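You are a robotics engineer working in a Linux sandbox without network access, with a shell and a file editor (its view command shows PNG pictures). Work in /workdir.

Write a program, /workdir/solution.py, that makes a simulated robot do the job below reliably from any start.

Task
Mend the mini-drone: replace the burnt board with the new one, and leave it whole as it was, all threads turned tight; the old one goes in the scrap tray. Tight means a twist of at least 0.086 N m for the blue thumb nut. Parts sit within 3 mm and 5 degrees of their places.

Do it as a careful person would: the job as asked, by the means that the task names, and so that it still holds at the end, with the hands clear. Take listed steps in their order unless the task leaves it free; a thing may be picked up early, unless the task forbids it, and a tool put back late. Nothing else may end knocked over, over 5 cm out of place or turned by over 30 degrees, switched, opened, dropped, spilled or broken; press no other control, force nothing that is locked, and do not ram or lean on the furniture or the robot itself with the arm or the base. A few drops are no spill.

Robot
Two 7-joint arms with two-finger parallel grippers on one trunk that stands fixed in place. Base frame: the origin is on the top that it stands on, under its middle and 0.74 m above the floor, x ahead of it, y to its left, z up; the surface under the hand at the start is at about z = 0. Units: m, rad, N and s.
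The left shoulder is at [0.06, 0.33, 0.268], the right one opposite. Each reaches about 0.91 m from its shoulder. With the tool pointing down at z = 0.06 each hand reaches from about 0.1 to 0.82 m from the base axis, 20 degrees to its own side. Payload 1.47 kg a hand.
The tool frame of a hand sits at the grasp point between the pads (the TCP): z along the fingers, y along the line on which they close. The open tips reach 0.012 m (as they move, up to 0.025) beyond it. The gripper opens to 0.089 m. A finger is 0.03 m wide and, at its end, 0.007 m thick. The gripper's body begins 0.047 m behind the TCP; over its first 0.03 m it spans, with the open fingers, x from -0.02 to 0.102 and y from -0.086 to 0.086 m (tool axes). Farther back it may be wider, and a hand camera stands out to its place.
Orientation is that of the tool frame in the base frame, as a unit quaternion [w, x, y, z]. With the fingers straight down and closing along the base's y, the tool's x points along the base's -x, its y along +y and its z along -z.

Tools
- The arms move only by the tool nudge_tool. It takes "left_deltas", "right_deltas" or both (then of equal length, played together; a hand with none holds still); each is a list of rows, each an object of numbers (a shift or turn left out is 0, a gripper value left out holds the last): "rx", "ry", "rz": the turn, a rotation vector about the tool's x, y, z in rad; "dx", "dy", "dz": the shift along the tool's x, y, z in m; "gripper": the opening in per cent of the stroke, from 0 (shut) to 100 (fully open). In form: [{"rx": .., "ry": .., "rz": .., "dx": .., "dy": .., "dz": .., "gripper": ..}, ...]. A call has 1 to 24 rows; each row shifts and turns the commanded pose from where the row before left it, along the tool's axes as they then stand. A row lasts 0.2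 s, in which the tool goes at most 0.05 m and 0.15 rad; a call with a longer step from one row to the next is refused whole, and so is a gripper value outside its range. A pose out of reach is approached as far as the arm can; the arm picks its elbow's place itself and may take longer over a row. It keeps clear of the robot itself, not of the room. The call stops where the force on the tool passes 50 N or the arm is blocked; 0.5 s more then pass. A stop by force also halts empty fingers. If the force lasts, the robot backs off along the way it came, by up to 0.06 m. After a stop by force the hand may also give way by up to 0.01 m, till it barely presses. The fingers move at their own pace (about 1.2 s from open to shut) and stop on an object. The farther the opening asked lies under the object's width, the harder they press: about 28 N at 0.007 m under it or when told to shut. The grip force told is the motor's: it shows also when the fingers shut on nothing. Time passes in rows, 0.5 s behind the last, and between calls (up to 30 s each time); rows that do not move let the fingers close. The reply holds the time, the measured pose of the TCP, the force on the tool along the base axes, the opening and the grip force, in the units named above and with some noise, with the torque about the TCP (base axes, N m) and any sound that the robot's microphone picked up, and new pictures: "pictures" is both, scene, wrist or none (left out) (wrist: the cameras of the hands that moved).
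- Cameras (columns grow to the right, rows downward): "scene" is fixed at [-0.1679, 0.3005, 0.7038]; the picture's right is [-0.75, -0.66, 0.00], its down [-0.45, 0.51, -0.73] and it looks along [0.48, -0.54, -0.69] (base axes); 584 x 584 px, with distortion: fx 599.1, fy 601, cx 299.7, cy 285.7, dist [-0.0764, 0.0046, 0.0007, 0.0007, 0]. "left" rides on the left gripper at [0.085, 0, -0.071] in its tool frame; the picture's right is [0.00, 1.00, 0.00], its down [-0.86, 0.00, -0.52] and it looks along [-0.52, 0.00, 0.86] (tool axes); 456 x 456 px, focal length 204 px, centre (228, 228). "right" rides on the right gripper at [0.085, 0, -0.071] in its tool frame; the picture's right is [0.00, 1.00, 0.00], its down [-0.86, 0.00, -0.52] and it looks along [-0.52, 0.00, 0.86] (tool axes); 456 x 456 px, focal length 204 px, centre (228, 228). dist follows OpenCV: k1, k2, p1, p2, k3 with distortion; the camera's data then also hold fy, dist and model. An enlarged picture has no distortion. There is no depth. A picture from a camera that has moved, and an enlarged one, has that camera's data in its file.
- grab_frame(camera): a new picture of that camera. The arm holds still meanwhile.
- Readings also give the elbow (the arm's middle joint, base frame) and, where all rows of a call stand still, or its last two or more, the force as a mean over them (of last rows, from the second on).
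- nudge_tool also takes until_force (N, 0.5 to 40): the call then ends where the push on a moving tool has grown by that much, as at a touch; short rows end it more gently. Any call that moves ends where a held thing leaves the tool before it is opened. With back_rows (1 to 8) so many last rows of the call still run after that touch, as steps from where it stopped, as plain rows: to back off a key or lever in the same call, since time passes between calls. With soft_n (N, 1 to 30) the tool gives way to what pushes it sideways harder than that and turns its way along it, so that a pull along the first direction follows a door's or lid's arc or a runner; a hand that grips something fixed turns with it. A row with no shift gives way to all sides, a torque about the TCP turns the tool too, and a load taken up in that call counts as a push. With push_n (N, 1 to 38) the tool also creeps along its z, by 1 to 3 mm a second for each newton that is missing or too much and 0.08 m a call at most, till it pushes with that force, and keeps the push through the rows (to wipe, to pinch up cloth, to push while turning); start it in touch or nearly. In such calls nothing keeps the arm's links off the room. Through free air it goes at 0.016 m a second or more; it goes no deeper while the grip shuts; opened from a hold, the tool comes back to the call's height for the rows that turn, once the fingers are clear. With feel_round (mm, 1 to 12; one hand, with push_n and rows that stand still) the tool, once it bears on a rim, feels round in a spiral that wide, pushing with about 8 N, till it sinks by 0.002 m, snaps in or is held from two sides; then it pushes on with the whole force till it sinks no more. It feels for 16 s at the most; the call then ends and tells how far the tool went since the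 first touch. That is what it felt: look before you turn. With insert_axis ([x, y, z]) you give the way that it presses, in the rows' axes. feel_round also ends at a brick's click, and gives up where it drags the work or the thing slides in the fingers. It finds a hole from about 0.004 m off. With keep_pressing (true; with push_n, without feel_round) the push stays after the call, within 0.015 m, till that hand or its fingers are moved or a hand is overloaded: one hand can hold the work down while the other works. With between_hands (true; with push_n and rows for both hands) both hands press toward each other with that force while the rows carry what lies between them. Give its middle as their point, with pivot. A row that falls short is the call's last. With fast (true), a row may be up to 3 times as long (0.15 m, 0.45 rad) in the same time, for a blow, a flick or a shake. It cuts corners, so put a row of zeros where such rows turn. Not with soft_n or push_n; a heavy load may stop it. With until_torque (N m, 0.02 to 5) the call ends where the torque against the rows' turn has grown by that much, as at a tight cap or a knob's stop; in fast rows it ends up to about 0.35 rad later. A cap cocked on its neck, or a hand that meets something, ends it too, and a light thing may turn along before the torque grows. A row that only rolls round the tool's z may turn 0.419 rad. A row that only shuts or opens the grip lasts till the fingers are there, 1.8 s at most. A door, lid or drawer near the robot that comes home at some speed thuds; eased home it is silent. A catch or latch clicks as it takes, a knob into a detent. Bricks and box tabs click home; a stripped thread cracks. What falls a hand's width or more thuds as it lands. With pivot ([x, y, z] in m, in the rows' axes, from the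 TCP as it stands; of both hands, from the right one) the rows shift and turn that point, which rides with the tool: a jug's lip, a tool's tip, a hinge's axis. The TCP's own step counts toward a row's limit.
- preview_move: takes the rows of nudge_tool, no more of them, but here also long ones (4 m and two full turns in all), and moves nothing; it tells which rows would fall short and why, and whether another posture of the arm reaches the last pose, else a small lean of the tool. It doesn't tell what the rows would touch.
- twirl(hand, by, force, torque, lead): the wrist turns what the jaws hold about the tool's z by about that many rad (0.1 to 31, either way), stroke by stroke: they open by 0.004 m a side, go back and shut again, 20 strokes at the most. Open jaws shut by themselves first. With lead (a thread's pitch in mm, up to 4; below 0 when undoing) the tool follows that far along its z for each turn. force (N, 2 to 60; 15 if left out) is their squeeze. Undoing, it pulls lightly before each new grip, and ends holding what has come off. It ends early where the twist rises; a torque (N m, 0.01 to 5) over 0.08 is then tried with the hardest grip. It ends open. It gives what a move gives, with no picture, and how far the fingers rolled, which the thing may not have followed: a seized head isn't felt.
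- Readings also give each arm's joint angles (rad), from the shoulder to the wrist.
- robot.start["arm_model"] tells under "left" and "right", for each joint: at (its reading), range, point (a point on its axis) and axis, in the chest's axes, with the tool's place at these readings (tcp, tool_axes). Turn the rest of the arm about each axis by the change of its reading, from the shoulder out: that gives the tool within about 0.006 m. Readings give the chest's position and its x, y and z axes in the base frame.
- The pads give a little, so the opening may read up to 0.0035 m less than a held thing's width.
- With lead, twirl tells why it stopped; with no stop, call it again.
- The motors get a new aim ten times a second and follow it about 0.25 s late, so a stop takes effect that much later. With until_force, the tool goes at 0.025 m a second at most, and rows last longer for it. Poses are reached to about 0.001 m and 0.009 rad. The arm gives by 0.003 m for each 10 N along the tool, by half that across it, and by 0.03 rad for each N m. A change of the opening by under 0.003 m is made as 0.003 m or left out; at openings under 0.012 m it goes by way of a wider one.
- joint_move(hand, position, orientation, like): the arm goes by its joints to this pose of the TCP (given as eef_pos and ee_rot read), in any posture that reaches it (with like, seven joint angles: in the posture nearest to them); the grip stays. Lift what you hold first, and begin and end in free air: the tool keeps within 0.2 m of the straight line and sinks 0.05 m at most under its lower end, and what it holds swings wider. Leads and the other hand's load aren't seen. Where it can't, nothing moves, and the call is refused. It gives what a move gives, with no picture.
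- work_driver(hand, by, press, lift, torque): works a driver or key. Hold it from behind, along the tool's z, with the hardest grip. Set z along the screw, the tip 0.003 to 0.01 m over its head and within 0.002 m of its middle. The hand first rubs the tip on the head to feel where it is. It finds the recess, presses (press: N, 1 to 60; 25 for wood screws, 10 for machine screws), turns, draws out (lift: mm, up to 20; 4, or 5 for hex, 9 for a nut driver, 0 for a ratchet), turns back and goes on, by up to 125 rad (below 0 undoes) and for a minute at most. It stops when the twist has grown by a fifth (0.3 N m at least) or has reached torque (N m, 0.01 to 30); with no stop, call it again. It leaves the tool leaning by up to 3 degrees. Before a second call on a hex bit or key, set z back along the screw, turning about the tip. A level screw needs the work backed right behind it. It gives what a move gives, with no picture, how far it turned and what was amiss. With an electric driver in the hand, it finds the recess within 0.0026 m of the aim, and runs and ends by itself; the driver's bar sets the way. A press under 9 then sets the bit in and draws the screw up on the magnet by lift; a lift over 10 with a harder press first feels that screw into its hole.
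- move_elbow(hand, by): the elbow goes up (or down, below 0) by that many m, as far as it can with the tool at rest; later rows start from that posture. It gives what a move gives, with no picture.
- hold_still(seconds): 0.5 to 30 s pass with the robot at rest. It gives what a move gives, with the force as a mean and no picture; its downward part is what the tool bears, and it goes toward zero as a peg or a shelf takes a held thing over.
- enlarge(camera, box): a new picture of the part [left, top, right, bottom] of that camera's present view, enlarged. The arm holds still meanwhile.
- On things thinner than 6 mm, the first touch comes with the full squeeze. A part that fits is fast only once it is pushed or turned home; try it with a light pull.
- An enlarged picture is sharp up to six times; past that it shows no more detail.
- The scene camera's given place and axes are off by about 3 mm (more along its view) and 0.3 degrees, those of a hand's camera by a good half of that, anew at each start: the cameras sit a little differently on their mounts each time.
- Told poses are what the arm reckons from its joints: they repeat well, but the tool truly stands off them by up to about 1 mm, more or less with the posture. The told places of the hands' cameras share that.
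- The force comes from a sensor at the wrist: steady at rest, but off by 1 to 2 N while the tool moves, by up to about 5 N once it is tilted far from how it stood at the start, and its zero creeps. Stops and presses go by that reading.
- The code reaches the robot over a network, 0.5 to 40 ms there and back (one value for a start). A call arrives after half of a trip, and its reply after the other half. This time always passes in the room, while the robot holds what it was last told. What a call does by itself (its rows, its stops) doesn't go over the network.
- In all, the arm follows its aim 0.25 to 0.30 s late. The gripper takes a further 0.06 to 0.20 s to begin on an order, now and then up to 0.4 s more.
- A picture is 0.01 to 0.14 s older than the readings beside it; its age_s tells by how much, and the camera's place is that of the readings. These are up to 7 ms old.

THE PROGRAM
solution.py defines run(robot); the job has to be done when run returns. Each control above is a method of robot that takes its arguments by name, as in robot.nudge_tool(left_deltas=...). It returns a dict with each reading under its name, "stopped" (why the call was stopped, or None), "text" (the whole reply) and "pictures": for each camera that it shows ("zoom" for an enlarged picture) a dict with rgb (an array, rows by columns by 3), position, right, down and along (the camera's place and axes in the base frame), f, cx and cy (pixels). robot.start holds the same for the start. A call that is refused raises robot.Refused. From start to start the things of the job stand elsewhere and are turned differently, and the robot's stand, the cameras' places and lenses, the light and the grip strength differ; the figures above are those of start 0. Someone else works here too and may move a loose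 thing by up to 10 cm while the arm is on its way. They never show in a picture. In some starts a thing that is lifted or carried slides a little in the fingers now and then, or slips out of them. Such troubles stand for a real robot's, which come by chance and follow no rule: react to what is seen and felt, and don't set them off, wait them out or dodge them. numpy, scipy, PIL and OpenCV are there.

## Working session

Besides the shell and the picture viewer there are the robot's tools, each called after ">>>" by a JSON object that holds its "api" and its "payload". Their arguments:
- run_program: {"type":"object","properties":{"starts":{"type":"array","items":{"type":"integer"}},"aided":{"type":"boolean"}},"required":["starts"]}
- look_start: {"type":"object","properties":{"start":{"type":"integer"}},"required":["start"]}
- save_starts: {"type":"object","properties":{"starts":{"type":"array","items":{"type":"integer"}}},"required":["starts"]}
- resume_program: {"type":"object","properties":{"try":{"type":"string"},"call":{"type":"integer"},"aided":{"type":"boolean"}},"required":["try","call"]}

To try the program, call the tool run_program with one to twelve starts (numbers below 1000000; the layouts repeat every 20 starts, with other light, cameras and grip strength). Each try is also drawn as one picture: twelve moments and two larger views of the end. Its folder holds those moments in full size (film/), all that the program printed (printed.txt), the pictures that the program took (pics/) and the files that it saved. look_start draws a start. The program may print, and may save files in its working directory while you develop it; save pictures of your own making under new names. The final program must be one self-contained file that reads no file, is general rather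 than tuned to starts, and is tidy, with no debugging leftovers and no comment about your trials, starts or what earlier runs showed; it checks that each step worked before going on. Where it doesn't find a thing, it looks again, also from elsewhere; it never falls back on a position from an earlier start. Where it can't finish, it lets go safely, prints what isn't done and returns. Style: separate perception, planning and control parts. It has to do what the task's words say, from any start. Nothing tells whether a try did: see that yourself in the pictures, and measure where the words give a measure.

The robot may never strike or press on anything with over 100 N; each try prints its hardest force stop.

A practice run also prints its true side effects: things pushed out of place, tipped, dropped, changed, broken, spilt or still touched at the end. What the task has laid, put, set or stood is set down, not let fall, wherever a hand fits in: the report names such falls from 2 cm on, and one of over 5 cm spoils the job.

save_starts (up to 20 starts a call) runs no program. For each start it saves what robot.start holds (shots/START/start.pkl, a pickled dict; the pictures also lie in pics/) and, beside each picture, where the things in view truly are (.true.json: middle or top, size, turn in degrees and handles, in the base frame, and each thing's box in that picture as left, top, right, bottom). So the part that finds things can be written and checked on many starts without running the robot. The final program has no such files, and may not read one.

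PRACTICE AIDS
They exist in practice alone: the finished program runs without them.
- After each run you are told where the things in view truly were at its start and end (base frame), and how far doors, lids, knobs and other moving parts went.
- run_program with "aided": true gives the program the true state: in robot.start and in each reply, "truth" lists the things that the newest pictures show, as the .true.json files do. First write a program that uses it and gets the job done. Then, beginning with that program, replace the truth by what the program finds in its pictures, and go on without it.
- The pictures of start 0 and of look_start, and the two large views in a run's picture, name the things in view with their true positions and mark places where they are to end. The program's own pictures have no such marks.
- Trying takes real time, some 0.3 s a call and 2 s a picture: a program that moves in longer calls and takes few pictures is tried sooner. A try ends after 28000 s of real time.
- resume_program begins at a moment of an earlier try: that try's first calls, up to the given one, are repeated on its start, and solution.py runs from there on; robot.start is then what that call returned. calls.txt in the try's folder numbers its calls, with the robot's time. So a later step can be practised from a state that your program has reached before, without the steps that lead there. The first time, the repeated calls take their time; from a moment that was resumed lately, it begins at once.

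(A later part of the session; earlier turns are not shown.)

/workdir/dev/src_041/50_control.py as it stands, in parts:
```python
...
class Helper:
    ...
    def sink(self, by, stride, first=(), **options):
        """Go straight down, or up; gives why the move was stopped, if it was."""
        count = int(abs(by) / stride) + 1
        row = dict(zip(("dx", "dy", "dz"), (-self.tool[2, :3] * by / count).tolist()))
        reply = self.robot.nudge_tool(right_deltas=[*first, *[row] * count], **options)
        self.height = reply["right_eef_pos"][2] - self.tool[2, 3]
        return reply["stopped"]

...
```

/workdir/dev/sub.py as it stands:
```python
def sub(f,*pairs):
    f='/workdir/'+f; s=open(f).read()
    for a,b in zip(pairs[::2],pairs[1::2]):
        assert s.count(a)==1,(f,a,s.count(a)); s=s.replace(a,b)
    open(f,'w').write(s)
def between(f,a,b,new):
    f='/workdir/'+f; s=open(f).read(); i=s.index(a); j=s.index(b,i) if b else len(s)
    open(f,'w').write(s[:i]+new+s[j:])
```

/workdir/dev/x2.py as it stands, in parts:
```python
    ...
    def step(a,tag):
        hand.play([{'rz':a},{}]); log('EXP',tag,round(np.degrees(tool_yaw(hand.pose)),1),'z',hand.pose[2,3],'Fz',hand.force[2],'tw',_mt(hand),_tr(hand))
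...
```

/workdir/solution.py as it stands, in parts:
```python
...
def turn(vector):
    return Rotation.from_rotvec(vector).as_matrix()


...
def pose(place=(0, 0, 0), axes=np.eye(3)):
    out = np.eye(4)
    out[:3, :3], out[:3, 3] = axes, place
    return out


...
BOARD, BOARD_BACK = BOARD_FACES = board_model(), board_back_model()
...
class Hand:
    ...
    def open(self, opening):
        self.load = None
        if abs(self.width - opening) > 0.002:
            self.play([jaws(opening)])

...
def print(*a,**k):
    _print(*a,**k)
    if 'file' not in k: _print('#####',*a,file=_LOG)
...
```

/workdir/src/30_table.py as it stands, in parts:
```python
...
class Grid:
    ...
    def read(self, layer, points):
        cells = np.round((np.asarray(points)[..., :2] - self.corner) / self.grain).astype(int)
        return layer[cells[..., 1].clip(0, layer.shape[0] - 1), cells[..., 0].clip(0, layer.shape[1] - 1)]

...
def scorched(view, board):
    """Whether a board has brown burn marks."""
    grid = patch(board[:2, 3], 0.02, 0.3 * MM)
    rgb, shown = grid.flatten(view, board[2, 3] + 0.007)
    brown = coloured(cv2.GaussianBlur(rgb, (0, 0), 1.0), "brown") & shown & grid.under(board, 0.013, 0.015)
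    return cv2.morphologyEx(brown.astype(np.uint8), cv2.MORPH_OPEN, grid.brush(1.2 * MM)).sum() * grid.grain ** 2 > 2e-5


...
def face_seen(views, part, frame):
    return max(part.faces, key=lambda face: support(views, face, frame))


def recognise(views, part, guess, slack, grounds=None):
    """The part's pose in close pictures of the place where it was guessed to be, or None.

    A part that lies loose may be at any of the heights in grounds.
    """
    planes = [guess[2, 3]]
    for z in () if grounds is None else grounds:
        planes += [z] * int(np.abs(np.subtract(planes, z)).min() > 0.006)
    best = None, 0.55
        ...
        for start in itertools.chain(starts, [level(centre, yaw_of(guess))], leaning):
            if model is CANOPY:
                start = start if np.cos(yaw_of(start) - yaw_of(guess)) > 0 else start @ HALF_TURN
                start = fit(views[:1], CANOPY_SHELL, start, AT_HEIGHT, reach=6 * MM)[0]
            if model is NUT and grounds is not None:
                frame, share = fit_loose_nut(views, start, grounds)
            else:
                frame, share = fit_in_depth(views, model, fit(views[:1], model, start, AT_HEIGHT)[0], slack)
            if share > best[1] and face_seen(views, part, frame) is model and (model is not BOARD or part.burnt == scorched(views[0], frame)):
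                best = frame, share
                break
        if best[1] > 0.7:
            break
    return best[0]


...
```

```bash
cd /workdir && cat src/40_plan.py
```

```text
# ======================================================================================
# Planning
# ======================================================================================

MAST = np.array([0.0, 0.0])
LEFT_SHOULDER = np.array([0.06, 0.33])
RIGHT_SHOULDER = np.array([0.06, -0.33])
OPEN_AIR = np.array([0.32, 0.0])        # well clear of all three
CRUISE = 0.135            # height of the TCP at which hand and load pass over the work
REACH = 0.69              # from the shoulder, with the fingers pointing down
STROKE = 0.089
FINGER_HALF_WIDTH, FINGER_THICKNESS = 0.015, 0.007
STEADYING_GAP, STEADYING_LEAN = 0.04, 0.65      # of the right hand while it holds the drone down
MOST_PITCH = 1.1          # with the camera up, before the wrist comes too near the table
WRIST_SWEEP = 2.6         # to either side, in screwing strokes
CAMERA_BACK = box([0.102], (-0.03, 0.03), (-0.08, -0.047))
CAMERA_SWEEP = disc(0, 0, 0.11)
HAND_BODY = np.vstack([box(np.linspace(-0.02, 0.035, 3), np.linspace(-0.075, 0.075, 7), [-0.047]),
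                       box(np.linspace(0.055, 0.102, 3), np.linspace(-0.03, 0.03, 3), [-0.047]),
                       *[np.c_[disc(0, 0, 0.05, 8), np.full(8, z)] for z in (-0.08, -0.13, -0.18, -0.23)]])
WRIST_CAP = box((-0.05, 0, 0.05), (-0.05, 0, 0.05), [-0.09])


def tip_reach(opening):
    """How far the fingertips reach beyond the TCP."""
    return np.interp(opening, [0, 0.016, 0.034, 0.045, 0.06, 0.089], [0.0243, 0.0251, 0.0246, 0.0235, 0.0209, 0.0123])


def easy_yaw(place):
    """The yaw of the tool at which the wrist's last joint stands in the middle of its range."""
    return np.pi + np.arctan2(place[1] - LEFT_SHOULDER[1], place[0] - LEFT_SHOULDER[0])


def wrist_angle(frame):
    return wrap(tool_yaw(frame) - easy_yaw(frame[:3, 3]))


def rows_along(poses, stride=0.03, swing=0.145):
    """The rows that take the tool through the poses without winding the wrist past its ends."""
    rows = []
    for start, end in zip(poses, poses[1:]):
        yaws = [easy_yaw(frame[:3, 3]) + wrist_angle(frame) for frame in (start, end)]
        leans = [turn([0, 0, -yaw]) @ frame[:3, :3] for yaw, frame in zip(yaws, (start, end))]
        lean, way = turn_vector(leans[0].T @ leans[1]), end[:3, 3] - start[:3, 3]
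        count = int(max(np.linalg.norm(way) / stride, (abs(yaws[1] - yaws[0]) + np.linalg.norm(lean)) / swing)) + 1
        steps = [pose(start[:3, 3] + s * way, turn([0, 0, np.interp(s, [0, 1], yaws)]) @ leans[0] @ turn(s * lean))
                 for s in np.linspace(0, 1, count + 1)]
        for step in (inverse(a) @ b for a, b in zip(steps, steps[1:])):
            rows.append(dict(zip(("dx", "dy", "dz", "rx", "ry", "rz"), map(float, (*step[:3, 3], *turn_vector(step))))))
    return rows


def headroom(places, heights):
    """The height of the TCP at which the hand is free to turn at each of the places, among things that high."""
    return np.maximum(CRUISE, TABLE.read(heights, places[:, None, :2] + CAMERA_SWEEP).max(1) - 0.035)


def route(start, goal, heights):
    """Poses from start to goal: up, across where the hand is free to turn, and down."""
    def way_out(frame):
        above = raised(frame, max(0.0, cruise - frame[2, 3]))
        clear = above.copy()
        for column in (MAST, RIGHT_SHOULDER):
            clear[:2, 3] = column + (clear[:2, 3] - column) * max(1.0, 0.19 / flat_gap(clear[:2, 3], column))
        return [frame, above, clear]

    cruise = headroom(np.linspace(start[:3, 3], goal[:3, 3], 20), heights).max()
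    turning = np.linalg.norm(turn_vector(inverse(start) @ goal))
    if flat_gap(start[:2, 3], goal[:2, 3]) < 0.07 and turning < 0.35:
        top = max(start[2, 3], goal[2, 3])
        poses = [start, raised(start, top - start[2, 3]), raised(goal, top - goal[2, 3]), goal]
    else:
        poses = way_out(start) + way_out(goal)[::-1]
    return [start] + [a for a, b in zip(poses[1:], poses) if not np.allclose(a, b, atol=1e-3) and a is not goal] + [goal]


class Layout:
    """What a survey shows of the table: the tray, the pad, bare cells, and how high the rest may stand."""

    def __init__(self, views, drone):
        self.tray = self.pad = None
        self.renew(views)
        self.bare = bare_table(views, drone)
        known = TABLE.under(drone, 0.115, 0.115)
        for frame, half in ((self.pad, 0.057), (self.tray, 0.065)):
            if frame is not None:
                known |= TABLE.under(frame, half, half)
        bulky = cv2.morphologyEx((~self.bare & ~known).astype(np.uint8), cv2.MORPH_OPEN, TABLE.brush(0.065)) > 0
        far_edge = (TABLE.x > TABLE.x.max() - 0.01) & (np.abs(TABLE.y - drone[1, 3]) < 0.1)
        leaflet = np.cumsum(regions_with(bulky, far_edge) & (TABLE.x > drone[0, 3]), axis=1) > 0
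        self.bare &= ~leaflet
        self.depth = TABLE.depth_in(bulky | leaflet)
        rise = np.minimum(0.03 + LEAFLET_SLOPE * TABLE.grain * np.cumsum(leaflet, axis=1), LEAFLET_HEIGHT)
        self.leaflet = cv2.dilate(leaflet * rise, np.ones((round(0.09 / TABLE.grain), 1), np.uint8))
        unknown = np.clip(0.035 + 1.3 * self.depth, np.where(leaflet & (TABLE.y < 0.1), 0, 0.09), LEAFLET_HEIGHT)
        self.bulk = np.maximum(self.leaflet, (bulky | leaflet) * unknown)
        self.furnish(drone, [])

    def renew(self, views):
        trays = agreed([blobs(TABLE, view, 0.012, "red", 0.006, 0.02) for view in views])
        pads = agreed([blobs(TABLE, view, PAD_HEIGHT, "pink", 0.004, 0.011) for view in views])
        self.tray = trays[0][1] if trays else self.tray
        self.pad = pads[0][1] if pads else self.pad

    def furnish(self, drone, parts):
        """Work out the heights, and the room on the bare table, with the drone and these parts in their places."""
        blocks = [(TABLE.near(duct, DUCT_RADIUS + 0.003), DUCT_HEIGHT) for duct in carry(drone, DUCTS)]
        blocks.append((TABLE.under(drone, 0.046, 0.024), PLATE_Z))
        blocks += [(TABLE.near(stud, 0.005), PLATE_Z + STUD_HEIGHT) for stud in carry(drone, STUDS)]
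        for part in parts:
            size = np.full(3, part.width) if part.toppled else part.model.size
            blocks.append((TABLE.under(level(part.middle, yaw_of(part.pose)), *size[:2] / 2), part.middle[2] + size[2] / 2))
        if self.pad is not None:
            blocks.append((TABLE.under(self.pad, 0.045, 0.045), PAD_HEIGHT))
        if self.tray is not None:
            whole = TABLE.under(self.tray, 0.053, 0.053)
            blocks += [(whole, TRAY_FLOOR), (whole & ~TABLE.under(self.tray, 0.044, 0.044), TRAY.size[2])]
        self.things = np.max([cells * height for cells, height in blocks], axis=0)
        self.heights = np.maximum(self.things, self.bulk)
        self.free = self.bare & ~TABLE.near(drone[:2, 3], 0.11) & (TABLE.depth_in(self.things == 0) > 0.008)
        return self

    def grounds_near(self, point, radius):
        """The heights of what a thing may lie on there."""
        return np.unique(np.r_[0.0, self.things[TABLE.near(point, radius)]].round(3))

    def settled(self, frame):
        """The pose of a part that lies flat, set onto the table, the pad or the tray's floor if it is about that high."""
        grounds = self.grounds_near(frame[:2, 3], 0.01)
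        drop = min(frame[2, 3] - grounds[grounds < 0.01], key=abs)
        return raised(frame, -drop) if tilt_of(frame) < 0.01 and abs(drop) < 0.004 else frame

    def crowding(self, points):
        """How deep, in metres, these points of an arm may dip into what stands around."""
        dips = np.maximum(TABLE.read(self.heights, points) + 0.01 - points[:, 2], 0)
        return float(dips.sum() / 30 + dips.max() / 6)


def wrist_underside(frame):
    """Points under the left arm's wrist, which stands off the tool's axis toward the shoulder."""
    axis = frame[:3, 2]
    offset = np.cross(axis, np.cross(heading(easy_yaw(frame[:3, 3])), axis))
    return frame[:3, 3] - 0.247 * axis + 0.076 * offset / np.linalg.norm(offset) + WRIST_CAP


def awkwardness(frame, layout):
    """A cost for a pose of the tool: crowding, nearness to the robot's columns, an arm or a wrist near its ends."""
    body = carry(frame, HAND_BODY)
    crowding = layout.crowding(body) + 3 * layout.crowding(wrist_underside(frame))
    columns = sum(max(0.0, room - np.linalg.norm(body[:, :2] - column, axis=1).min())
                  for column, room in ((MAST, 0.1), (RIGHT_SHOULDER, 0.125)))
    wrist = abs(wrist_angle(frame))
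    stretch = max(0.0, flat_gap(carry(frame, [0, 0, -0.25]), LEFT_SHOULDER) - REACH)
    return 150 * crowding + 25 * columns + 30 * stretch + 0.05 * wrist + 20 * max(0.0, wrist - 2.7)


def by_cost(options):
    """The options of these (cost, option) pairs, cheapest first, without those that would surely hit something."""
    return [option for cost, option in sorted(options, key=lambda item: item[0]) if cost < 8]


def lookouts(point, yaw, layout):
    """Pairs of tool poses whose camera looks down on the point from two sides, best first."""
    options = []
    for swing, (cost, leads) in itertools.product(np.arange(-3, 5) * np.pi / 4,
                                                  ((0, (0.06, 0)), (0.6, (0, -0.055)), (1.2, (-0.05, -0.1)))):
        pair = [tool_pose(point + lead * heading(yaw + swing) + [0, 0, 0.11], yaw + swing) for lead in leads]
        options.append((cost + 0.15 * abs(swing) + max(awkwardness(frame, layout) for frame in pair), pair))
    return by_cost(options)


def fingertips(part):
    """Points on the ends of the fingers, from shut on the part to open around it."""
    sides = np.outer([1, -1], np.linspace(part.width / 2, part.opening / 2 + FINGER_THICKNESS, 3)).ravel()
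    return box(np.linspace(-FINGER_HALF_WIDTH, FINGER_HALF_WIDTH, 7), sides, [tip_reach(part.width)])


def footing(part, grip):
    """The table's pose in the tool frame when the load stands on it; a toppled nut is tipped up as far as it can be."""
    if part.model is not NUT or grip[2, 2] < -0.8:
        return grip
    axes = (FINGERS_DOWN @ turn([0, min(np.arccos(-grip[2, 2]), MOST_PITCH), 0])).T
    middle = carry(grip, [0, 0, part.model.size[2] / 2])
    return pose(middle - axes[:, 2] * max(part.width / 2, ((middle - fingertips(part)) @ axes[:, 2]).max()), axes)


def parking_poses(part, foot, yaw, layout, near, shunned):
    """Tool poses that stand the held part on bare table where it can be taken again, best first.

    They keep away from the (place, radius) pairs in shunned.
    """
    half_x, half_y, _ = part.model.size / 2
    retakes = [plain_grasp(part, np.eye(4), quarter) for quarter in (0, 2)]
    footprint = np.vstack([box(np.linspace(-half_x, half_x, 9), np.linspace(-half_y, half_y, 5), [0]),
                           carry(inverse(foot), fingertips(part)), carry(retakes[0], fingertips(part))])
    free = np.all([layout.free] + [~TABLE.near(*circle) for circle in shunned], axis=0)
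    usable = (free & (TABLE.y > -0.4) & TABLE.near(LEFT_SHOULDER, REACH) & ~TABLE.near(LEFT_SHOULDER, 0.24)
              & ~TABLE.near(MAST, 0.14) & ~TABLE.near(RIGHT_SHOULDER, 0.18))[::7, ::7]
    spots = np.c_[TABLE.x[::7, ::7][usable], TABLE.y[::7, ::7][usable], np.zeros(usable.sum())]
    room, climbs, options = TABLE.depth_in(free), headroom(spots, layout.leaflet) - CRUISE, []
    for swing in np.arange(-5, 7) * np.pi / 6:
        stand = level([0, 0, 0], yaw + swing - tool_yaw(inverse(foot)))
        margins = TABLE.read(room, spots[:, None] + carry(stand, footprint)).min(1)
        for spot, margin, climb in itertools.compress(zip(spots, margins, climbs), margins > 0.004):
            tool = shifted(stand @ inverse(foot), spot)
            cost = 0.1 * abs(swing) + 4 * flat_gap(spot, near) + 50 * max(0.0, 0.015 - margin) + 8 * climb
            cost += 8 * max(0.0, 0.2 - flat_gap(spot, MAST)) + 3 * max(0.0, flat_gap(spot, LEFT_SHOULDER) - 0.55)
            again = min(awkwardness(shifted(stand @ retake, spot), layout) for retake in retakes)
            options.append((cost + 3 * max(awkwardness(tool, layout), again), tool))
    return by_cost(options)


def tray_poses(tray, grip, layout):
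    """Tool poses that lay the held board on the tray's floor, the fingers clear of its rim."""
    options = []
    for quarter, along, across, pitch in itertools.product(range(4), (0, 0.02, -0.02), (0, 0.01, -0.01), (0, 0.25, -0.25)):
        square = level([*tray[:2, 3], TRAY_FLOOR], yaw_of(tray) + quarter * np.pi / 2)
        tool = square @ pose([along, across, 0.017 * abs(pitch)], turn([0, pitch, 0])) @ inverse(grip)
        options.append((10 * abs(along) + 30 * abs(across) + 3 * abs(pitch) + awkwardness(tool, layout), tool))
    return by_cost(options)


def steadying_poses(drone, layout, used):
    """Poses of the right tool with both fingertips on a duct's rim, leaning away from the nuts.

    Those on the right arm's side of the drone, and away from the poses used before, come first.
    """
    studs = carry(drone, STUDS)
    chord = np.sqrt(DUCT_RADIUS ** 2 - (STEADYING_GAP / 2 + FINGER_THICKNESS / 2) ** 2)
    options = []
    for duct, toward in itertools.product(carry(drone, DUCTS), np.radians(np.arange(-130, 41, 10))):
        axes = turn([0, 0, toward + np.pi]) @ turn([0, -STEADYING_LEAN, 0]) @ FINGERS_DOWN
        touch = np.array([*duct[:2], DUCT_HEIGHT]) + chord * heading(toward)
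        tool = pose(touch - axes @ [FINGER_HALF_WIDTH, 0, tip_reach(STEADYING_GAP)], axes)
        wrist = carry(tool, [0, 0, -0.25])
        near_nuts = 0.1 - ((touch - studs) @ heading(toward)).min()
        folded = max(0.0, 0.29 - flat_gap(wrist, RIGHT_SHOULDER)) + max(0.0, RIGHT_SHOULDER[1] - 0.05 - wrist[1])
        cost = 300 * layout.crowding(carry(tool, HAND_BODY)) + 30 * near_nuts + 20 * (folded + max(0.0, touch[1] - drone[1, 3]))
        options.append((cost + sum(flat_gap(tool[:2, 3], old[:2, 3]) < 0.03 for old in used), tool))
    return by_cost(options)


def plain_grasp(part, frame, quarter=0):
    """The tool square over the part, its fingertips a little above the part's underside."""
    return frame @ tool_pose([0, 0, part.tip_height + tip_reach(part.width)], quarter * np.pi / 2)


def mounted_grasps(part, layout):
    """Tool poses that take a part off the drone, best first."""
    tools = [plain_grasp(part, part.pose, quarter) for quarter in (part.quarters if part.model is NUT else (0, 2))]
    return by_cost([(awkwardness(tool, layout), tool) for tool in tools])


def screwing_grasp(nut, wrist):
    return plain_grasp(nut, level(nut.pose[:3, 3], easy_yaw(nut.pose[:3, 3]) + wrist))


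def free_sweep(nut, other):
    """The widest range of wrist angles round a nut in which the camera passes clear of the other tool's wrist."""
    def clear(wrist):
        corners = carry(inverse(other) @ screwing_grasp(nut, wrist), CAMERA_BACK)
        corners[:, 2] = np.maximum(corners[:, 2] + 0.077, 0)
        return np.linalg.norm(corners, axis=1).min() > 0.058

    runs = [list(run) for free, run in itertools.groupby(np.linspace(-WRIST_SWEEP, WRIST_SWEEP, 53), clear) if free]
    widest = max(runs, key=len)
    return widest[0], widest[-1]


def bite(part, tool, frame):
    """How much of the part's two sides the fingers would hold."""
    half, top = part.model.size[1] / 2, part.model.size[2]
    rim = carry(inverse(tool) @ frame, box(np.linspace(-half, half, 9), np.linspace(-half, half, 9), [top]))
    sides = [rim[(sign * rim[:, 1] > 0.6 * half) & (np.abs(rim[:, 0]) < FINGER_HALF_WIDTH)] for sign in (1, -1)]
    return min(np.clip(tip_reach(part.width) - side[:, 2], 0, top).mean() if len(side) else 0.0 for side in sides)


def off_the_ground(tool, part, layout):
    """The tool drawn back till its fingertips are clear of all that lies under them."""
    points = carry(tool, fingertips(part))
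    return tool @ pose([0, 0, max(0.0, (TABLE.read(layout.things, points) + 0.0015 - points[:, 2]).max()) / tool[2, 2]])


def grasps(part, layout):
    """Tool poses that take a loose part, best first. Where there is little room it is taken off its middle."""
    frame, tip = part.pose, tip_reach(part.width)
    upright = level(frame[:3, 3], yaw_of(frame))
    tilt = turn_vector(frame[:3, :3] @ upright[:3, :3].T)
    offsets = {NUT: (0.01, -0.01), CANOPY: (0.024, -0.024)}.get(part.model, ())
    stances = [(0, pitch) for pitch in (0, 0.3, -0.3, 0.5, -0.5)] + [(along, 0) for along in offsets]
    options = []
    for quarter, follow, (along, pitch) in itertools.product(part.quarters, (1, 0.5, 0) if tilt_of(frame) else (1,), stances):
        axes = turn(follow * tilt) @ plain_grasp(part, upright, quarter)[:3, :3] @ turn([0, pitch, 0])
        tool = off_the_ground(pose(carry(frame, [0, 0, part.tip_height]) + axes @ [along, 0, -tip], axes), part, layout)
        cost = 1.5 * (part.model is BOARD and quarter % 2) + 2 * abs(pitch) + 70 * abs(along) + 0.3 * (1 - follow)
        options.append((cost + 600 * max(0.0, 0.0055 - bite(part, tool, frame)) + awkwardness(tool, layout), tool))
    return by_cost(options)


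def righting_grasps(nut, layout):
    """Tool poses that take a toppled nut by the corner of the fingers that will be lowest, best first.

    It comes up in one go if its top faces the camera; any other hold only moves it on.
    """
    top = nut.pose[:3, 2]
    on_side = top[2] > -0.7
    options = []
    for swing, along in itertools.product((0, 0.3, -0.3, np.pi) if on_side else np.arange(24) * np.pi / 12, (0.007, 0.011)):
        tool = tool_pose(nut.middle + [0, 0, tip_reach(nut.width) - 0.006], np.arctan2(-top[1], -top[0]) + swing)
        clear = off_the_ground(tool @ pose([along, 0, 0]), nut, layout)
        options.append((on_side * abs(swing) + 50 * along + 600 * (clear - tool)[2, 3] + awkwardness(clear, layout), clear))
    return by_cost(options)


def held_as(part, tool):
    """The part's pose in the tool frame once the jaws have centred and squared it."""
    grip = inverse(tool) @ part.pose
    axis = grip[:3, np.argmax(np.abs(grip[1, :2]))]
    if part.model is NUT:
        axis = np.cross(grip[:3, 2], np.cross([0, 1, 0], grip[:3, 2]))
        side = axis / np.linalg.norm(axis)
        grip[:3, :2] = np.c_[np.cross(side, grip[:3, 2]), side]
        axis = side
    middle = carry(grip, [0, 0, part.model.size[2] / 2]) * [1, 0, 1]
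    axes = turn(np.cross(axis, [0, np.sign(axis[1]), 0])) @ grip[:3, :3]
    return pose(middle - axes[:, 2] * part.model.size[2] / 2, axes)
```

```bash
cd /workdir && cat src/10_models.py src/20_fit.py
```

```text
# ======================================================================================
# Models (millimetres; origin in the middle of the underside, x toward the drone's nose)
# ======================================================================================

PLATE_Z = 0.033           # the drone's top plate above the table
STUDS = np.array([[0.031, 0, 0], [-0.031, 0, 0]])
STUD_HEIGHT, PIN_HEIGHT = 0.028, 0.014
DUCTS = box((-0.048, 0.048), (-0.048, 0.048), [0])
DUCT_RADIUS, DUCT_HEIGHT = 0.045, 0.030
DRONE_WEIGHT = 2.7        # N
PAD_HEIGHT = 0.008
TRAY_FLOOR = 0.004
LEAFLET_SLOPE, LEAFLET_HEIGHT = 1.9, 0.27       # it stands behind the drone and leans back
PITCH = 0.0007
THREAD_LEAD = PITCH / (2 * np.pi)       # per radian
THREAD_LENGTH = 0.004     # a loose nut rests this far above its seat

# Mixes of red, green and blue that are high on one side of an edge and low on the other.
LIGHT, TEAL, BLUE, GOLD, RED = range(5)
MIXES = np.array([[0.33, 0.34, 0.33], [-1.0, 1.4, -0.4], [0.0, -1.0, 1.0], [0.7, 0.3, -0.6], [1.0, -0.6, -0.4]],
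                 np.float32)


def rectangle(x0, x1, y0, y1):
    return np.array([[x0, y0], [x1, y0], [x1, y1], [x0, y1]], float)


def disc(x, y, radius, corners=24):
    angle = np.arange(corners) * 2 * np.pi / corners
    return np.c_[x + radius * np.cos(angle), y + radius * np.sin(angle)]


def rounded(half_x, half_y, radius):
    arcs = []
    for quarter, (sx, sy) in enumerate([(1, 1), (-1, 1), (-1, -1), (1, -1)]):
        angle = (quarter + np.linspace(0, 1, 7)) * np.pi / 2
        arcs.append(np.c_[sx * (half_x - radius) + radius * np.cos(angle),
                          sy * (half_y - radius) + radius * np.sin(angle)])
    return np.vstack(arcs)


def arrow(tail, neck, tip, shaft, head):
    return np.array([[tail, -shaft], [neck, -shaft], [neck, -head], [tip, 0],
                     [neck, head], [neck, shaft], [tail, shaft]], float)


class Model:
    """The edges of a part that a camera can find, and a plain painting of it from above.

    Each edge sample has a place, a tangent with the higher value of its colour mix on the
    left, and may be seen only from eyes that face (+1) or don't face (-1) its wall.
    """

    def __init__(self, name, size):
        self.name, self.size = name, np.array(size) * MM
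        self.samples, self.posts, self.paints = [], [], []

    def edge(self, outline, z, mix, step=1.5, hole=False, facing=0):
        for a, b in zip(outline, np.roll(outline, -1, axis=0)):
            length = np.linalg.norm(b - a)
            count = max(1, int(length / step + 0.01))
            along = (b - a) / length
            for point in a + np.outer((np.arange(count) + 0.5) / count, b - a):
                self.samples.append([*(point * MM), z * MM, *(-along if hole else along), 0, mix, facing])

    def wall(self, outline, bottom, top, mix, step=1.5):
        """The silhouette of an upright prism."""
        self.edge(outline, top, mix, step, facing=-1)
        self.edge(outline, bottom, mix, step, facing=1)

    def post(self, x, y, radius, bottom, top, mix):
        """The two sides of an upright cylinder."""
        self.posts.append((np.array([x, y]) * MM, radius * MM, np.arange(bottom, top, 1.0) * MM, mix))

    def paint(self, outline, colour):
        self.paints.append((outline * MM, colour))

    def edges_from(self, eye):
        """Places, tangents and mixes of the edges that an eye (in the part's frame) sees."""
        rows = np.array(self.samples).reshape(-1, 8)
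        sight = eye - rows[:, :3]
        faces = (rows[:, 4] * sight[:, 0] - rows[:, 3] * sight[:, 1]) / np.linalg.norm(sight, axis=1)
        rows = [rows[(rows[:, 7] == 0) | (rows[:, 7] * faces > 0.03)]]
        for middle, radius, heights, mix in self.posts:
            toward = eye[:2] - middle
            if np.linalg.norm(toward) > 0.25 * eye[2]:
                side = np.array([-toward[1], toward[0]]) / np.linalg.norm(toward)
                rows += [[[*(middle + sign * radius * side), z, 0, 0, sign, mix, 0] for z in heights]
                         for sign in (1, -1)]
        rows = np.vstack(rows)
        return rows[:, :3], rows[:, 3:6], rows[:, 6].astype(int)

    def picture(self, yaw, grain):
        """The painting turned by yaw, at grain metres a pixel, and its mask."""
        fine = 4
        half = int(max(np.linalg.norm(outline, axis=1).max() for outline, _ in self.paints) / grain) + 1
        canvas = np.zeros(((2 * half + 1) * fine,) * 2 + (4,), np.uint8)
        for outline, colour in self.paints:
            points = (outline @ turn([0, 0, yaw])[:2, :2].T / grain + half + 0.5) * fine - 0.5
            cv2.fillPoly(canvas, [np.round(points).astype(np.int32)], (*colour, 255))
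        canvas = cv2.resize(canvas, (2 * half + 1,) * 2, interpolation=cv2.INTER_AREA).astype(np.float32)
        return canvas[..., :3], (canvas[..., 3] > 250).astype(np.float32)


class Turned(Model):
    """A bored stack of cylinders, each (radius, bottom, top), that may be seen from any side."""

    def __init__(self, name, size, drums, bore, mix):
        super().__init__(name, size)
        self.drums, self.bore, self.mix = np.array(drums) * MM, bore * MM, mix

    @staticmethod
    def pierced(drum, eye, points):
        """Whether the lines from the eye through the points pass through the drum."""
        sight = points - eye
        ends = np.sort((drum[1:] - eye[2]) / (sight[:, 2:] + 1e-9), axis=1)
        nearest = np.clip(-sight[:, :2] @ eye[:2] / ((sight[:, :2] ** 2).sum(1) + 1e-12), *ends.T)
        return np.linalg.norm(eye[:2] + nearest[:, None] * sight[:, :2], axis=1) < drum[0] + 0.3 * MM

    def edges_from(self, eye):
        outward = np.c_[disc(0, 0, 1, 48), np.zeros(48)]
        around, across = np.cross([0, 0, 1], outward), np.cross([0, 0, 1], eye)
        distance, edges = np.linalg.norm(eye), []
        for index, (radius, bottom, top) in enumerate(self.drums):
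            rows = []
            for z, facing in ((top, -1), (bottom, 1)):
                rim, above = radius * outward + [0, 0, z], np.sign(eye[2] - z)
                rows += list(np.c_[rim, above * around][facing * above * ((eye - rim) * outward).sum(1) > 0.03 * distance])
            if np.linalg.norm(across) > 0.25 * distance:
                rows += [[*(sign * radius * across[:2] / np.linalg.norm(across)), z, 0, 0, sign]
                         for sign in (1, -1) for z in np.arange(bottom + 0.6 * MM, top, MM)]
            rows = np.array(rows).reshape(-1, 6)
            for other in np.delete(self.drums, index, axis=0):
                rows = rows[~self.pierced(other, eye, rows[:, :3])]
            edges.append(rows)
        z = self.size[2] * (eye[2] > 0)
        if abs(eye[2] - z) > 0.35 * distance:
            edges.append(np.c_[self.bore * outward + [0, 0, z], -np.sign(eye[2]) * around][::2])
        rows = np.vstack(edges)
        return rows[:, :3], rows[:, 3:], np.full(len(rows), self.mix)


def board_face(socket_start, socket_foot):
    """What both faces of a board have: two white sockets and four blue grommets."""
    face = Model("board", (34, 34, 9))
    face.paint(rounded(17, 17, 3.5), (25, 70, 45))
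    for side in (1, -1):
        socket = rectangle(-8.82, 8.82, *sorted((side * socket_start, side * 17.28)))
        face.paint(socket, (185, 180, 165))
        face.wall(socket, socket_foot, 8.7, LIGHT)
        for end in (1, -1):
            face.paint(disc(end * 12.75, side * 12.75, 3), (25, 55, 95))
            face.edge(disc(end * 12.75, side * 12.75, 3, 16), 8.8, BLUE, facing=-1)
            face.edge(disc(end * 12.75, side * 12.75, 1.42, 10), 8.8, BLUE, hole=True)
    return face


def board_model():
    board = board_face(12.8, 4.8)
    board.paint(rectangle(-6.5, 10.5, -7.5, 7.5), (30, 30, 36))
    board.paint(rectangle(-17, -11.2, -4.3, 4.3), (130, 130, 130))
    board.paint(rectangle(14.6, 17, -8.5, 8.5), (140, 125, 50))
    mark = arrow(-4.63, 1.2, 8.72, 2.08, 5.77)
    board.paint(mark, (195, 190, 180))
    board.edge(mark, 7.9, LIGHT, step=0.8)
    for y in np.arange(-4, 5) * 1.98:
        board.edge(rectangle(14.77, 17.19, y - 0.66, y + 0.66), 4.8, GOLD, step=2)
    return board


def board_back_model():
    """A board that lies on its face."""
    back = board_face(12.15, 8.6)
    chip = rectangle(-8.75, 8.75, -8.75, 8.75)
    back.paint(chip, (30, 30, 36))
    back.edge(chip, 8.5, TEAL, hole=True, facing=1)
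    back.edge(chip, 6.2, TEAL, hole=True, facing=-1)
    return back


def canopy_model(vents):
    canopy = Model("canopy", (84, 45, 20))
    canopy.wall(rounded(42.08, 22.55, 9), 0, 20, TEAL, step=3)
    for x in np.arange(-15, 16, 6) if vents else ():
        canopy.edge(rectangle(x - 1.2, x + 1.2, -14, 14), 20, TEAL, step=3, hole=True)
    return canopy


def tray_model():
    tray = Model("tray", (100, 100, 22))
    tray.wall(rounded(50.1, 50.1, 8), 2, 20.5, RED, step=4)
    return tray


def plate_model():
    """The drone's bare top plate, with its studs and its arrow."""
    plate = Model("plate", (91, 48, 28))
    plate.edge(rounded(45.3, 24, 9), 0, LIGHT, step=3, hole=True, facing=-1)
    for end in (1, -1):
        plate.post(end * 31, 0, 2.14, 3, 25, LIGHT)
        plate.wall(disc(end * 31, 0, 2.1, 20), 0, 27, LIGHT)
    mark = arrow(-8.24, -1.02, 8.36, 2.61, 7.2)
    plate.paint(rectangle(-20, 20, -20, 20), (40, 42, 50))
    plate.paint(mark, (220, 220, 220))
    plate.edge(mark, 0.35, LIGHT, step=0.8)
    return plate


def drone_model():
    """The ducted frame as it looks from above, with or without what sits on its plate."""
    drone = Model("drone", (190, 190, 33))
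    drone.paint(disc(0, 0, 70), (110, 105, 100))
    for x, y in rectangle(-48, 48, -48, 48):
        drone.paint(disc(x, y, 52), (150, 145, 135))
    drone.paint(rectangle(-8, 8, -55, 55), (55, 55, 58))
    for x, y in rectangle(-48, 48, -48, 48):
        drone.paint(disc(x, y, 47), (175, 172, 168))
        drone.paint(disc(x, y, 43), (105, 92, 90))
        drone.paint(disc(x, y, 32), (95, 58, 68))
        drone.paint(disc(x, y, 12), (28, 28, 32))
    drone.paint(rounded(45, 24, 9), (32, 48, 52))
    return drone


TRAY, PLATE, DRONE = tray_model(), plate_model(), drone_model()
BOARD, BOARD_BACK = BOARD_FACES = board_model(), board_back_model()
CANOPY, CANOPY_SHELL = canopy_model(vents=True), canopy_model(vents=False)
NUT = Turned("thumb nut", (16, 16, 12), [(8.06, 3.9, 11.35), (5.5, 0.3, 3.9)], 2.4, BLUE)


MOUNTED, HELD, ASIDE, ASTRAY, SCRAPPED = range(5)


class Part:
    """A part of the drone: how it is held, where it belongs and where it was last seen."""

    def __init__(self, name, model, tip_height=0.0, gap=0.0, entry=0.0, seat=(0, 0, 0), burnt=None, state=MOUNTED):
        self.name, self.model, self.burnt, self.state = name, model, burnt, state
        self.width = model.size[1]
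        self.opening = self.width + gap
        self.tip_height = tip_height        # of the fingertips over its underside
        self.entry = entry                  # height over its seat at which it meets its pins or studs
        self.seat = level(seat, 0)          # in the frame of the drone's plate
        self.quarters = {NUT: np.arange(8) / 2, CANOPY: (0, 2)}.get(model, range(4))
        self.leeway = {NUT: 0.0014, CANOPY: 0.004}.get(model, 0.003)      # one that stops no higher over its seat is in
        self.pose = None
        self.face = model                   # the side of it that is uppermost
        self.rise = 0.0                     # how far a nut stands up its thread
        self.tight = False

    @property
    def mounted(self):
        return self.state == MOUNTED

    @property
    def middle(self):
        return carry(self.pose, [0, 0, self.model.size[2] / 2])

    @property
    def faces(self):
        """The sides that may be uppermost."""
        return BOARD_FACES if self.model is BOARD and self.state == ASTRAY else (self.face,)

    @property
    def toppled(self):
        return self.model is NUT and tilt_of(self.pose) > 0.5

# ======================================================================================
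# Perception: pictures and edge fits
# ======================================================================================

class View:
    """A picture with its camera.

    mount corrects the told camera in its own axes.
    """

    def __init__(self, picture, mount=np.zeros(6)):
        self.rgb = np.asarray(picture["rgb"], np.float32)
        axes = np.array([picture["right"], picture["down"], picture["along"]], float).T
        self.told = pose(picture["position"], Rotation.from_matrix(axes).as_matrix())
        self.focal = np.array([picture["f"], picture.get("fy", picture["f"])])
        self.centre = np.array([picture["cx"], picture["cy"]]) - 0.5
        self.bend = picture.get("dist", (0, 0))[:2]
        self.mixed = cv2.GaussianBlur(self.rgb @ MIXES.T, (0, 0), 1.0)
        self.correct(mount)
        self.open = np.ones(self.rgb.shape[:2], np.uint8)

    def hide(self, boxes):
        """Leave out what lies behind these boxes, each given by its corners."""
        for corners in boxes:
            cv2.fillConvexPoly(self.open, cv2.convexHull(self.project(corners).clip(-1e4, 1e4).astype(np.int32)), 0)

    def correct(self, mount):
        self.mount = np.array(mount, float)
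        self.camera = self.told @ pose(mount[:3], turn(mount[3:]))
        self.eye = self.camera[:3, 3]

    def seen_from(self, frame):
        """The same picture, with its camera given in that frame."""
        other = copy.copy(self)
        other.told = inverse(frame) @ self.told
        other.correct(self.mount)
        return other

    def project(self, points):
        local = (points - self.eye) @ self.camera[:3, :3]
        flat = local[..., :2] / np.maximum(local[..., 2:], 1e-3)
        spread = np.minimum((flat ** 2).sum(-1, keepdims=True), 1.0)
        return flat * (1 + self.bend[0] * spread + self.bend[1] * spread ** 2) * self.focal + self.centre

    def grain_at(self, point):
        """Metres a pixel at that point."""
        return float((point - self.eye) @ self.camera[:3, 2] / self.focal[0])

    def shows(self, pixels):
        last = np.array(self.rgb.shape[1::-1]) - 1
        cells = np.round(pixels).clip(0, last).astype(int)
        return np.all((pixels > 1) & (pixels < last - 1), axis=-1) & (self.open[cells[..., 1], cells[..., 0]] > 0)


def find_edges(view, model, frame, reach):
    """Look across each model edge, up to reach metres to either side, for the picture's edge.

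    Gives the samples in view, their normals in the picture, where along the normal
    the edge lies, and whether one was found.
    """
    points, tangents, mixes = model.edges_from(carry(inverse(frame), view.eye))
    pixels = view.project(carry(frame, points))
    shown = view.shows(pixels)
    points, tangents, mixes, pixels = points[shown], tangents[shown], mixes[shown], pixels[shown]
    if len(points) == 0:
        return points, pixels, np.zeros(0), np.zeros(0, bool)
    along = view.project(carry(frame, points + 1e-4 * tangents)) - pixels
    along /= np.linalg.norm(along, axis=1, keepdims=True) + 1e-12
    outward = np.c_[-along[:, 1], along[:, 0]]
    span = max(2.0, reach / view.grain_at(frame[:3, 3]))
    offsets = np.arange(-np.ceil(span) - 2, np.ceil(span) + 2.1, 0.5)
    grid = (pixels[:, None] + offsets[None, :, None] * outward[:, None]).astype(np.float32)
    rows = np.arange(len(points))
    profile = cv2.remap(view.mixed, grid[..., 0], grid[..., 1], cv2.INTER_LINEAR,
                        borderMode=cv2.BORDER_REPLICATE)[rows, :, mixes]
    fall, offsets = profile[:, :-4] - profile[:, 4:], offsets[2:-2]
    peak = (fall[:, 1:-1] >= fall[:, :-2]) & (fall[:, 1:-1] > fall[:, 2:])
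    best = 1 + np.argmax(peak * fall[:, 1:-1] * np.exp(-0.5 * (offsets[1:-1] / span) ** 2), axis=1)
    before, top, after = fall[rows, best - 1], fall[rows, best], fall[rows, best + 1]
    found = peak[rows, best - 1] & (top > 4)
    for mix in set(mixes):
        found[mixes == mix] &= top[mixes == mix] > 0.2 * np.percentile(top[mixes == mix], 80)
    offset = offsets[best] + 0.25 * (after - before) / np.maximum(2 * top - before - after, 1e-6) * found
    return points, outward, (pixels * outward).sum(1) + offset, found


def edge_misses(view, frame, edges):
    """How far, in metres, the found edges lie from the model's."""
    points, outward, where, _ = edges
    return (where - (view.project(carry(frame, points)) * outward).sum(1)) * view.grain_at(frame[:3, 3])


def support(views, model, frame):
    """The share of the model's edges that the pictures bear out."""
    hits = []
    for view in views:
        edges = find_edges(view, model, frame, 0.8 * MM)
        near = max(0.25 * MM, 0.7 * view.grain_at(frame[:3, 3]))
        hits.append(edges[3] & (np.abs(edge_misses(view, frame, edges)) < near))
    hits = np.concatenate(hits)
    return hits.sum() / max(len(hits), 30)


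# How far a fit may stray from its guess: along x, y and z, and turning about them.
FREE = np.array([0.02, 0.02, 0.01, 0.5, 0.5, 0.5])
LYING = np.array([0.02, 0.02, 0.003, 2e-4, 2e-4, 0.5])
AT_HEIGHT = np.array([0.02, 0.02, 2e-5, 2e-4, 2e-4, 0.5])
IN_JAWS = np.array([0.002, 0.0005, 0.005, 0.002, 0.1, 0.005])      # in the tool's axes
MOUNT_SLACK = np.array([0.002, 0.002, 0.004, 0.003, 0.003, 0.003])


def fit(views, model, guess, slack=FREE, reach=2.5 * MM, axes=np.eye(3), with_mount=False):
    """Move the model from its guess till its edges lie on those in the pictures.

    With with_mount the hand camera's mount is corrected too. Gives the pose and its support.
    """
    def apply(values):
        if with_mount:
            for view in views:
                view.correct(values[6:])
        return pivot @ pose(values[:3], turn(values[3:6])) @ inverse(pivot) @ guess

    def misses(values):
        frame = apply(values)
        return np.concatenate([edge_misses(view, frame, found)[found[3]] for view, found in zip(views, edges)])

    pivot = pose(carry(guess, [0, 0, model.size[2] / 2]), axes)
    values = np.r_[np.zeros(6), views[0].mount] if with_mount else np.zeros(6)
    slack = np.r_[slack, MOUNT_SLACK] if with_mount else slack
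    for span in np.geomspace(reach, 0.5 * MM, 7):
        edges = [find_edges(view, model, apply(values), span) for view in views]
        if sum(found[3].sum() for found in edges) < 12:
            return apply(values), 0.0
        for _ in range(3):
            miss = misses(values)
            slope = np.array([misses(values + step) - miss for step in 1e-6 * np.eye(len(values))]).T / 1e-6
            weight = 1 / (1 + (miss / (0.3 * span)) ** 2) ** 2 / (0.6 * span) ** 2
            values = values - np.linalg.solve(slope.T @ (weight[:, None] * slope) + np.diag(slack ** -2.0),
                                              slope.T @ (weight * miss) + values / slack ** 2)
    frame = apply(values)
    return frame, support(views, model, frame)
```

```bash
cd /workdir && cat > dev/ed.py <<'EOF'
from sub import *
sub('src/30_table.py', '''            if share > best[1] and face_seen(views, part, frame) is model and (model is not BOARD or part.burnt == scorched(views[0], frame)):
                best = frame, share
''', '''            if share > best[1] and is_that_part(views, part, model, frame):
                best = frame, share
''', '''def recognise(views, part, guess, slack, grounds=None):''', '''def is_that_part(views, part, face, frame):
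    """Whether what was fitted as that face shows that face, and is the board that was sought, if it is a board."""
    return face_seen(views, part, frame) is face and (face is not BOARD or part.burnt == scorched(views[0], frame))


def recognise(views, part, guess, slack, grounds=None):''')
EOF
cd dev && python ed.py && cd .. && ./build.sh && awk '{ if (length($0) > 130) print FILENAME": "FNR": "length($0) }' solution.py; python - <<'EOF'
import ast,re,collections
s=open('/workdir/solution.py').read()
t=ast.parse(s)
names=collections.Counter(re.findall(r'[A-Za-z_]\w*',s))
defs=[]
for n in ast.walk(t):
    if isinstance(n,(ast.FunctionDef,ast.ClassDef)): defs.append(n.name)
    if isinstance(n,ast.Assign):
        for tg in n.targets:
            for m in ast.walk(tg):
                if isinstance(m,ast.Name): defs.append(m.id)
                if isinstance(m,ast.Attribute): defs.append(m.attr)
print([d for d in set(defs) if names[d]<2])
print(len(s.splitlines()))
EOF
python -c "import solution"; grep -n "open(\|pickle\|truth\|imwrite" solution.py | grep -v "hand.open\|def open" | head; rm -rf dev/src_042; cp -r src dev/src_042
```

```text
1929 solution.py
solution.py: 1147: 132
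solution.py: 1384: 134
[]
1929
```

```bash
cd /workdir && sed -n '1147p;1384p' solution.py; cat build.sh; cat dev/wrap.py; cat dev/audit.py | head -80
```

```text
        frame = frame @ pose([row.get(key, 0) for key in ("dx", "dy", "dz")], turn([row.get(key, 0) for key in ("rx", "ry", "rz")]))
        left, top = np.clip(self.lens.centre + self.lens.focal * local[:2] / local[2] - size / 2, 0, side - size).astype(int).tolist()
#!/bin/sh
# ./build.sh [dev/extra.py ...] : src/*.py (+ extras) -> solution.py
cd /workdir && cat src/*.py "$@" > solution.py && python -m py_compile solution.py && wc -l solution.py

# ---- dev logging
import time as _time, pickle as _pickle
_LOG=open('log.txt','w',buffering=1); _N=[0]; _TRUTH={}
np.set_printoptions(precision=4,suppress=True,linewidth=200)
def log(*a): print(*a,file=_LOG)
def _p(F): return f"[{F[0,3]*1e3:.1f} {F[1,3]*1e3:.1f} {F[2,3]*1e3:.1f}] y{np.degrees(yaw_of(F)):.1f} t{np.degrees(tilt_of(F)):.1f}"
class _Proxy:
    def __init__(s,r): s.r=r; s.start=r.start; s.Refused=r.Refused
    def __getattr__(s,name):
        f=getattr(s.r,name)
        def call(**kw):
            rep=f(**kw); _N[0]+=1
            rows=kw.get('left_deltas',[]); o={k:v for k,v in kw.items() if k not in('left_deltas','right_deltas','orientation','like')}
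            if name=='preview_move':
                m=re.search(r'fall short.*',rep['text']); log(_N[0],'preview',len(rows),m.group(0)[:150] if m else 'ok'); return rep
            g=[round(r['gripper']) for r in rows if 'gripper' in r]
            ex=' | '.join(l for l in rep['text'].split('\n') if not l.startswith(('left_','right_','chest','t:','left joints','truth','picture')))[:260]
            if 'left_eef_pos' in rep:
                log(_N[0],name[:5],len(rows),g or '',o or '',f"t={rep['t']}",rep['left_eef_pos'],'q7',rep['left_joint angles'][6],*([np.round(rep['left_joint angles'],1).tolist()] if name in('joint_move','move_elbow') or kw.get('until_force')==6 else ()),*(('E',rep['left_elbow']) if name=='move_elbow' or not rows or len(rows)>12 else ()),'w',rep['left_grip_width'],'F',rep.get('left_mean force',rep['left_ft_force']),'T',rep['left_ft_torque'],ex,*((rep['right_eef_pos'],rep['right_ft_force']) if abs(rep['right_eef_pos'][2])<0.5 else ()))
            else: log(_N[0],name,o)
            for t in rep.get('truth') or []:
                if 'centre' in t and t['name'] in ('ducted frame','drone canopy','new board','burnt board','blue thumb nut') and rep.get('pictures'): log('      truth',t['name'],t['centre'],t['yaw'],t['tilt'],t['foot_top_z'])
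            return rep
        return call
def _trace(owner,name,show):
    f=getattr(owner,name)
    def g(*a,**k):
        r=f(*a,**k); log('   ',name,show(a,r)); return r
    setattr(owner,name,g)
_fit=fit
def fit(views,model,guess,slack=FREE,reach=2.5*MM,axes=np.eye(3),with_mount=False):
    F,q=_fit(views,model,guess,slack,reach,axes,with_mount)
    log('    fit',model.name,len(views),'from',_p(guess),'to',_p(F),round(float(q),2),views[0].mount*1e3 if with_mount else ''); return F,q
_trace(Bench,'check_grip',lambda a,r:(round(float(r)*1e3,2),a[0].hand.grip[:3,3]*1e3,np.degrees(np.arcsin(a[0].hand.grip[0,2])).round(1)))
_trace(Bench,'survey',lambda a,r:(_p(a[0].drone),a[0].layout.tray is not None and _p(a[0].layout.tray),a[0].layout.pad is not None and _p(a[0].layout.pad)))
_trace(Bench,'candidates',lambda a,r:[(f*1e3).round().tolist() for f in r])
_trace(Bench,'find_tray',lambda a,r:_p(r))
_trace(Hand,'go',lambda a,r:((a[0].pose-a[1])[:3,3]*1e3).round(1).tolist()+((a[0].aim-a[1])[:3,3]*1e3).round(1).tolist())
_trace(Hand,'weight',lambda a,r:round(r,2))
_trace(Hand,'meets',lambda a,r:r)
_trace(Repair,'stroke',lambda a,r:(r,round(a[1].rise*1e3,2)))
_trace(Bench,'seat_error',lambda a,r:np.array(r)*[1e3,1e3,57.3])
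_trace(Repair,'lower',lambda a,r:round(r*1e3,2))
_trace(Hand,'roll_room',lambda a,r:(np.round(a[1:],2),np.round(r,2)))
_held=held_as
def held_as(part,tool):
    g=_held(part,tool); log('    held_as',g[:3,3]*1e3,np.degrees(np.arcsin(g[0,2])).round(1)); return g
_print=print
def print(*a,**k):
    _print(*a,**k)
    if 'file' not in k: _print('#####',*a,file=_LOG)
_run=run
def run(robot):
    t=_time.time()
    _run(_Proxy(robot)); print('calls',_N[0],'wall',round(_time.time()-t))
import re,sys,glob,numpy as np,collections
np.set_printoptions(precision=2,suppress=True,linewidth=190)
S=collections.defaultdict(list)
for pat in sys.argv[1:]:
  for f in sorted(glob.glob(f'runs/{pat}_start*/log.txt')):
    run=f.split('/')[1]; L=[l for l in open(f).read().split('\n') if 'truth' not in l]
    nxt=[None]*len(L); cur=None
    for i in range(len(L)-1,-1,-1):
        if L[i].startswith('#####'): cur=L[i][6:].replace('done: ','').split(':')[0].replace('first ','').replace('second ','')
        nxt[i]=cur
    i=0
    while i<len(L):
        l=L[i]; s=l.strip()
        if s.startswith('fit'):
            j=i
            while j<len(L) and L[j].strip().startswith('fit'): j+=1
            grp=[x.split() for x in L[i:j]]; after=L[j].strip().split()[0] if j<len(L) and L[j].strip() else ''
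            def share(x):
                m=re.search(r't[\d.]+ ([\d.]+) ?(\[.*)?$',' '.join(x)); return float(m.group(1))
            name=grp[0][1]; nv=lambda x:int(x[3] if x[1]=='thumb' else x[2])
            top=max(nv(x) for x in grp if x[1]==name)
            best=max(share(x) for x in grp if x[1]==name and nv(x)==top)
            kind='grip' if after=='check_grip' else 'confirm' if len(grp)==1 and name!='tray' else 'find'
            S[(kind,name,top)].append((best,run,i))
            i=j; continue
        if s.startswith('seat_error'):
            v=np.array(s[s.index('[')+1:s.index(']')].split(),float)
            for k,n in enumerate(('aside','above','askew')): S[('seat '+n,nxt[i])].append((round(float(v[k]),2),run,i))
        if s.startswith('lower'): S[('lower',nxt[i])].append((float(s.split()[1]),run,i))
        if s.startswith('pull'):
            h=[x for x in L[:i] if ' hold_' in x][-2]; F=eval(re.search(r'F (\[.*?\])',h).group(1))[2]; S[('pull',)].append((round(float(s.split()[1])-F,2),run,i))
        if s.startswith('check_grip'):
            S[('slid',)].append((float(s.split('(')[1].split(',')[0]),run,i))
        i+=1
for k in sorted(S,key=str):
    v=sorted(S[k]); a=np.array([x[0] for x in v])
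    print(k,len(a),'low',[(x[0],x[1][1:3]+'/'+x[1][9:]) for x in v[:4]],'med',np.median(a).round(2),'high',[x[0] for x in v[-4:]])
```

```bash
cd /workdir && cat > dev/ed.py <<'EOF'
from sub import *
sub('src/50_control.py', '''        frame = frame @ pose([row.get(key, 0) for key in ("dx", "dy", "dz")], turn([row.get(key, 0) for key in ("rx", "ry", "rz")]))
''', '''        step = [row.get(key, 0) for key in ROW_KEYS]
        frame = frame @ pose(step[:3], turn(step[3:]))
''', '''        left, top = np.clip(self.lens.centre + self.lens.focal * local[:2] / local[2] - size / 2, 0, side - size).astype(int).tolist()
''', '''        middle = self.lens.centre + self.lens.focal * local[:2] / local[2]
        left, top = np.clip(middle - size / 2, 0, side - size).astype(int).tolist()
''')
sub('src/40_plan.py', '''dict(zip(("dx", "dy", "dz", "rx", "ry", "rz"), map''', '''dict(zip(ROW_KEYS, map''',
'''STROKE = 0.089
''', '''STROKE = 0.089
ROW_KEYS = ("dx", "dy", "dz", "rx", "ry", "rz")
''')
sub('src/50_control.py', '''row = dict(zip(("dx", "dy", "dz"), (-self''', '''row = dict(zip(ROW_KEYS[:3], (-self''')
EOF
cd dev && python ed.py && cd .. && ./build.sh && rm -rf dev/src_042 && cp -r src dev/src_042 && cp solution.py dev/solution_042.txt
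```

```text
1932 solution.py
```

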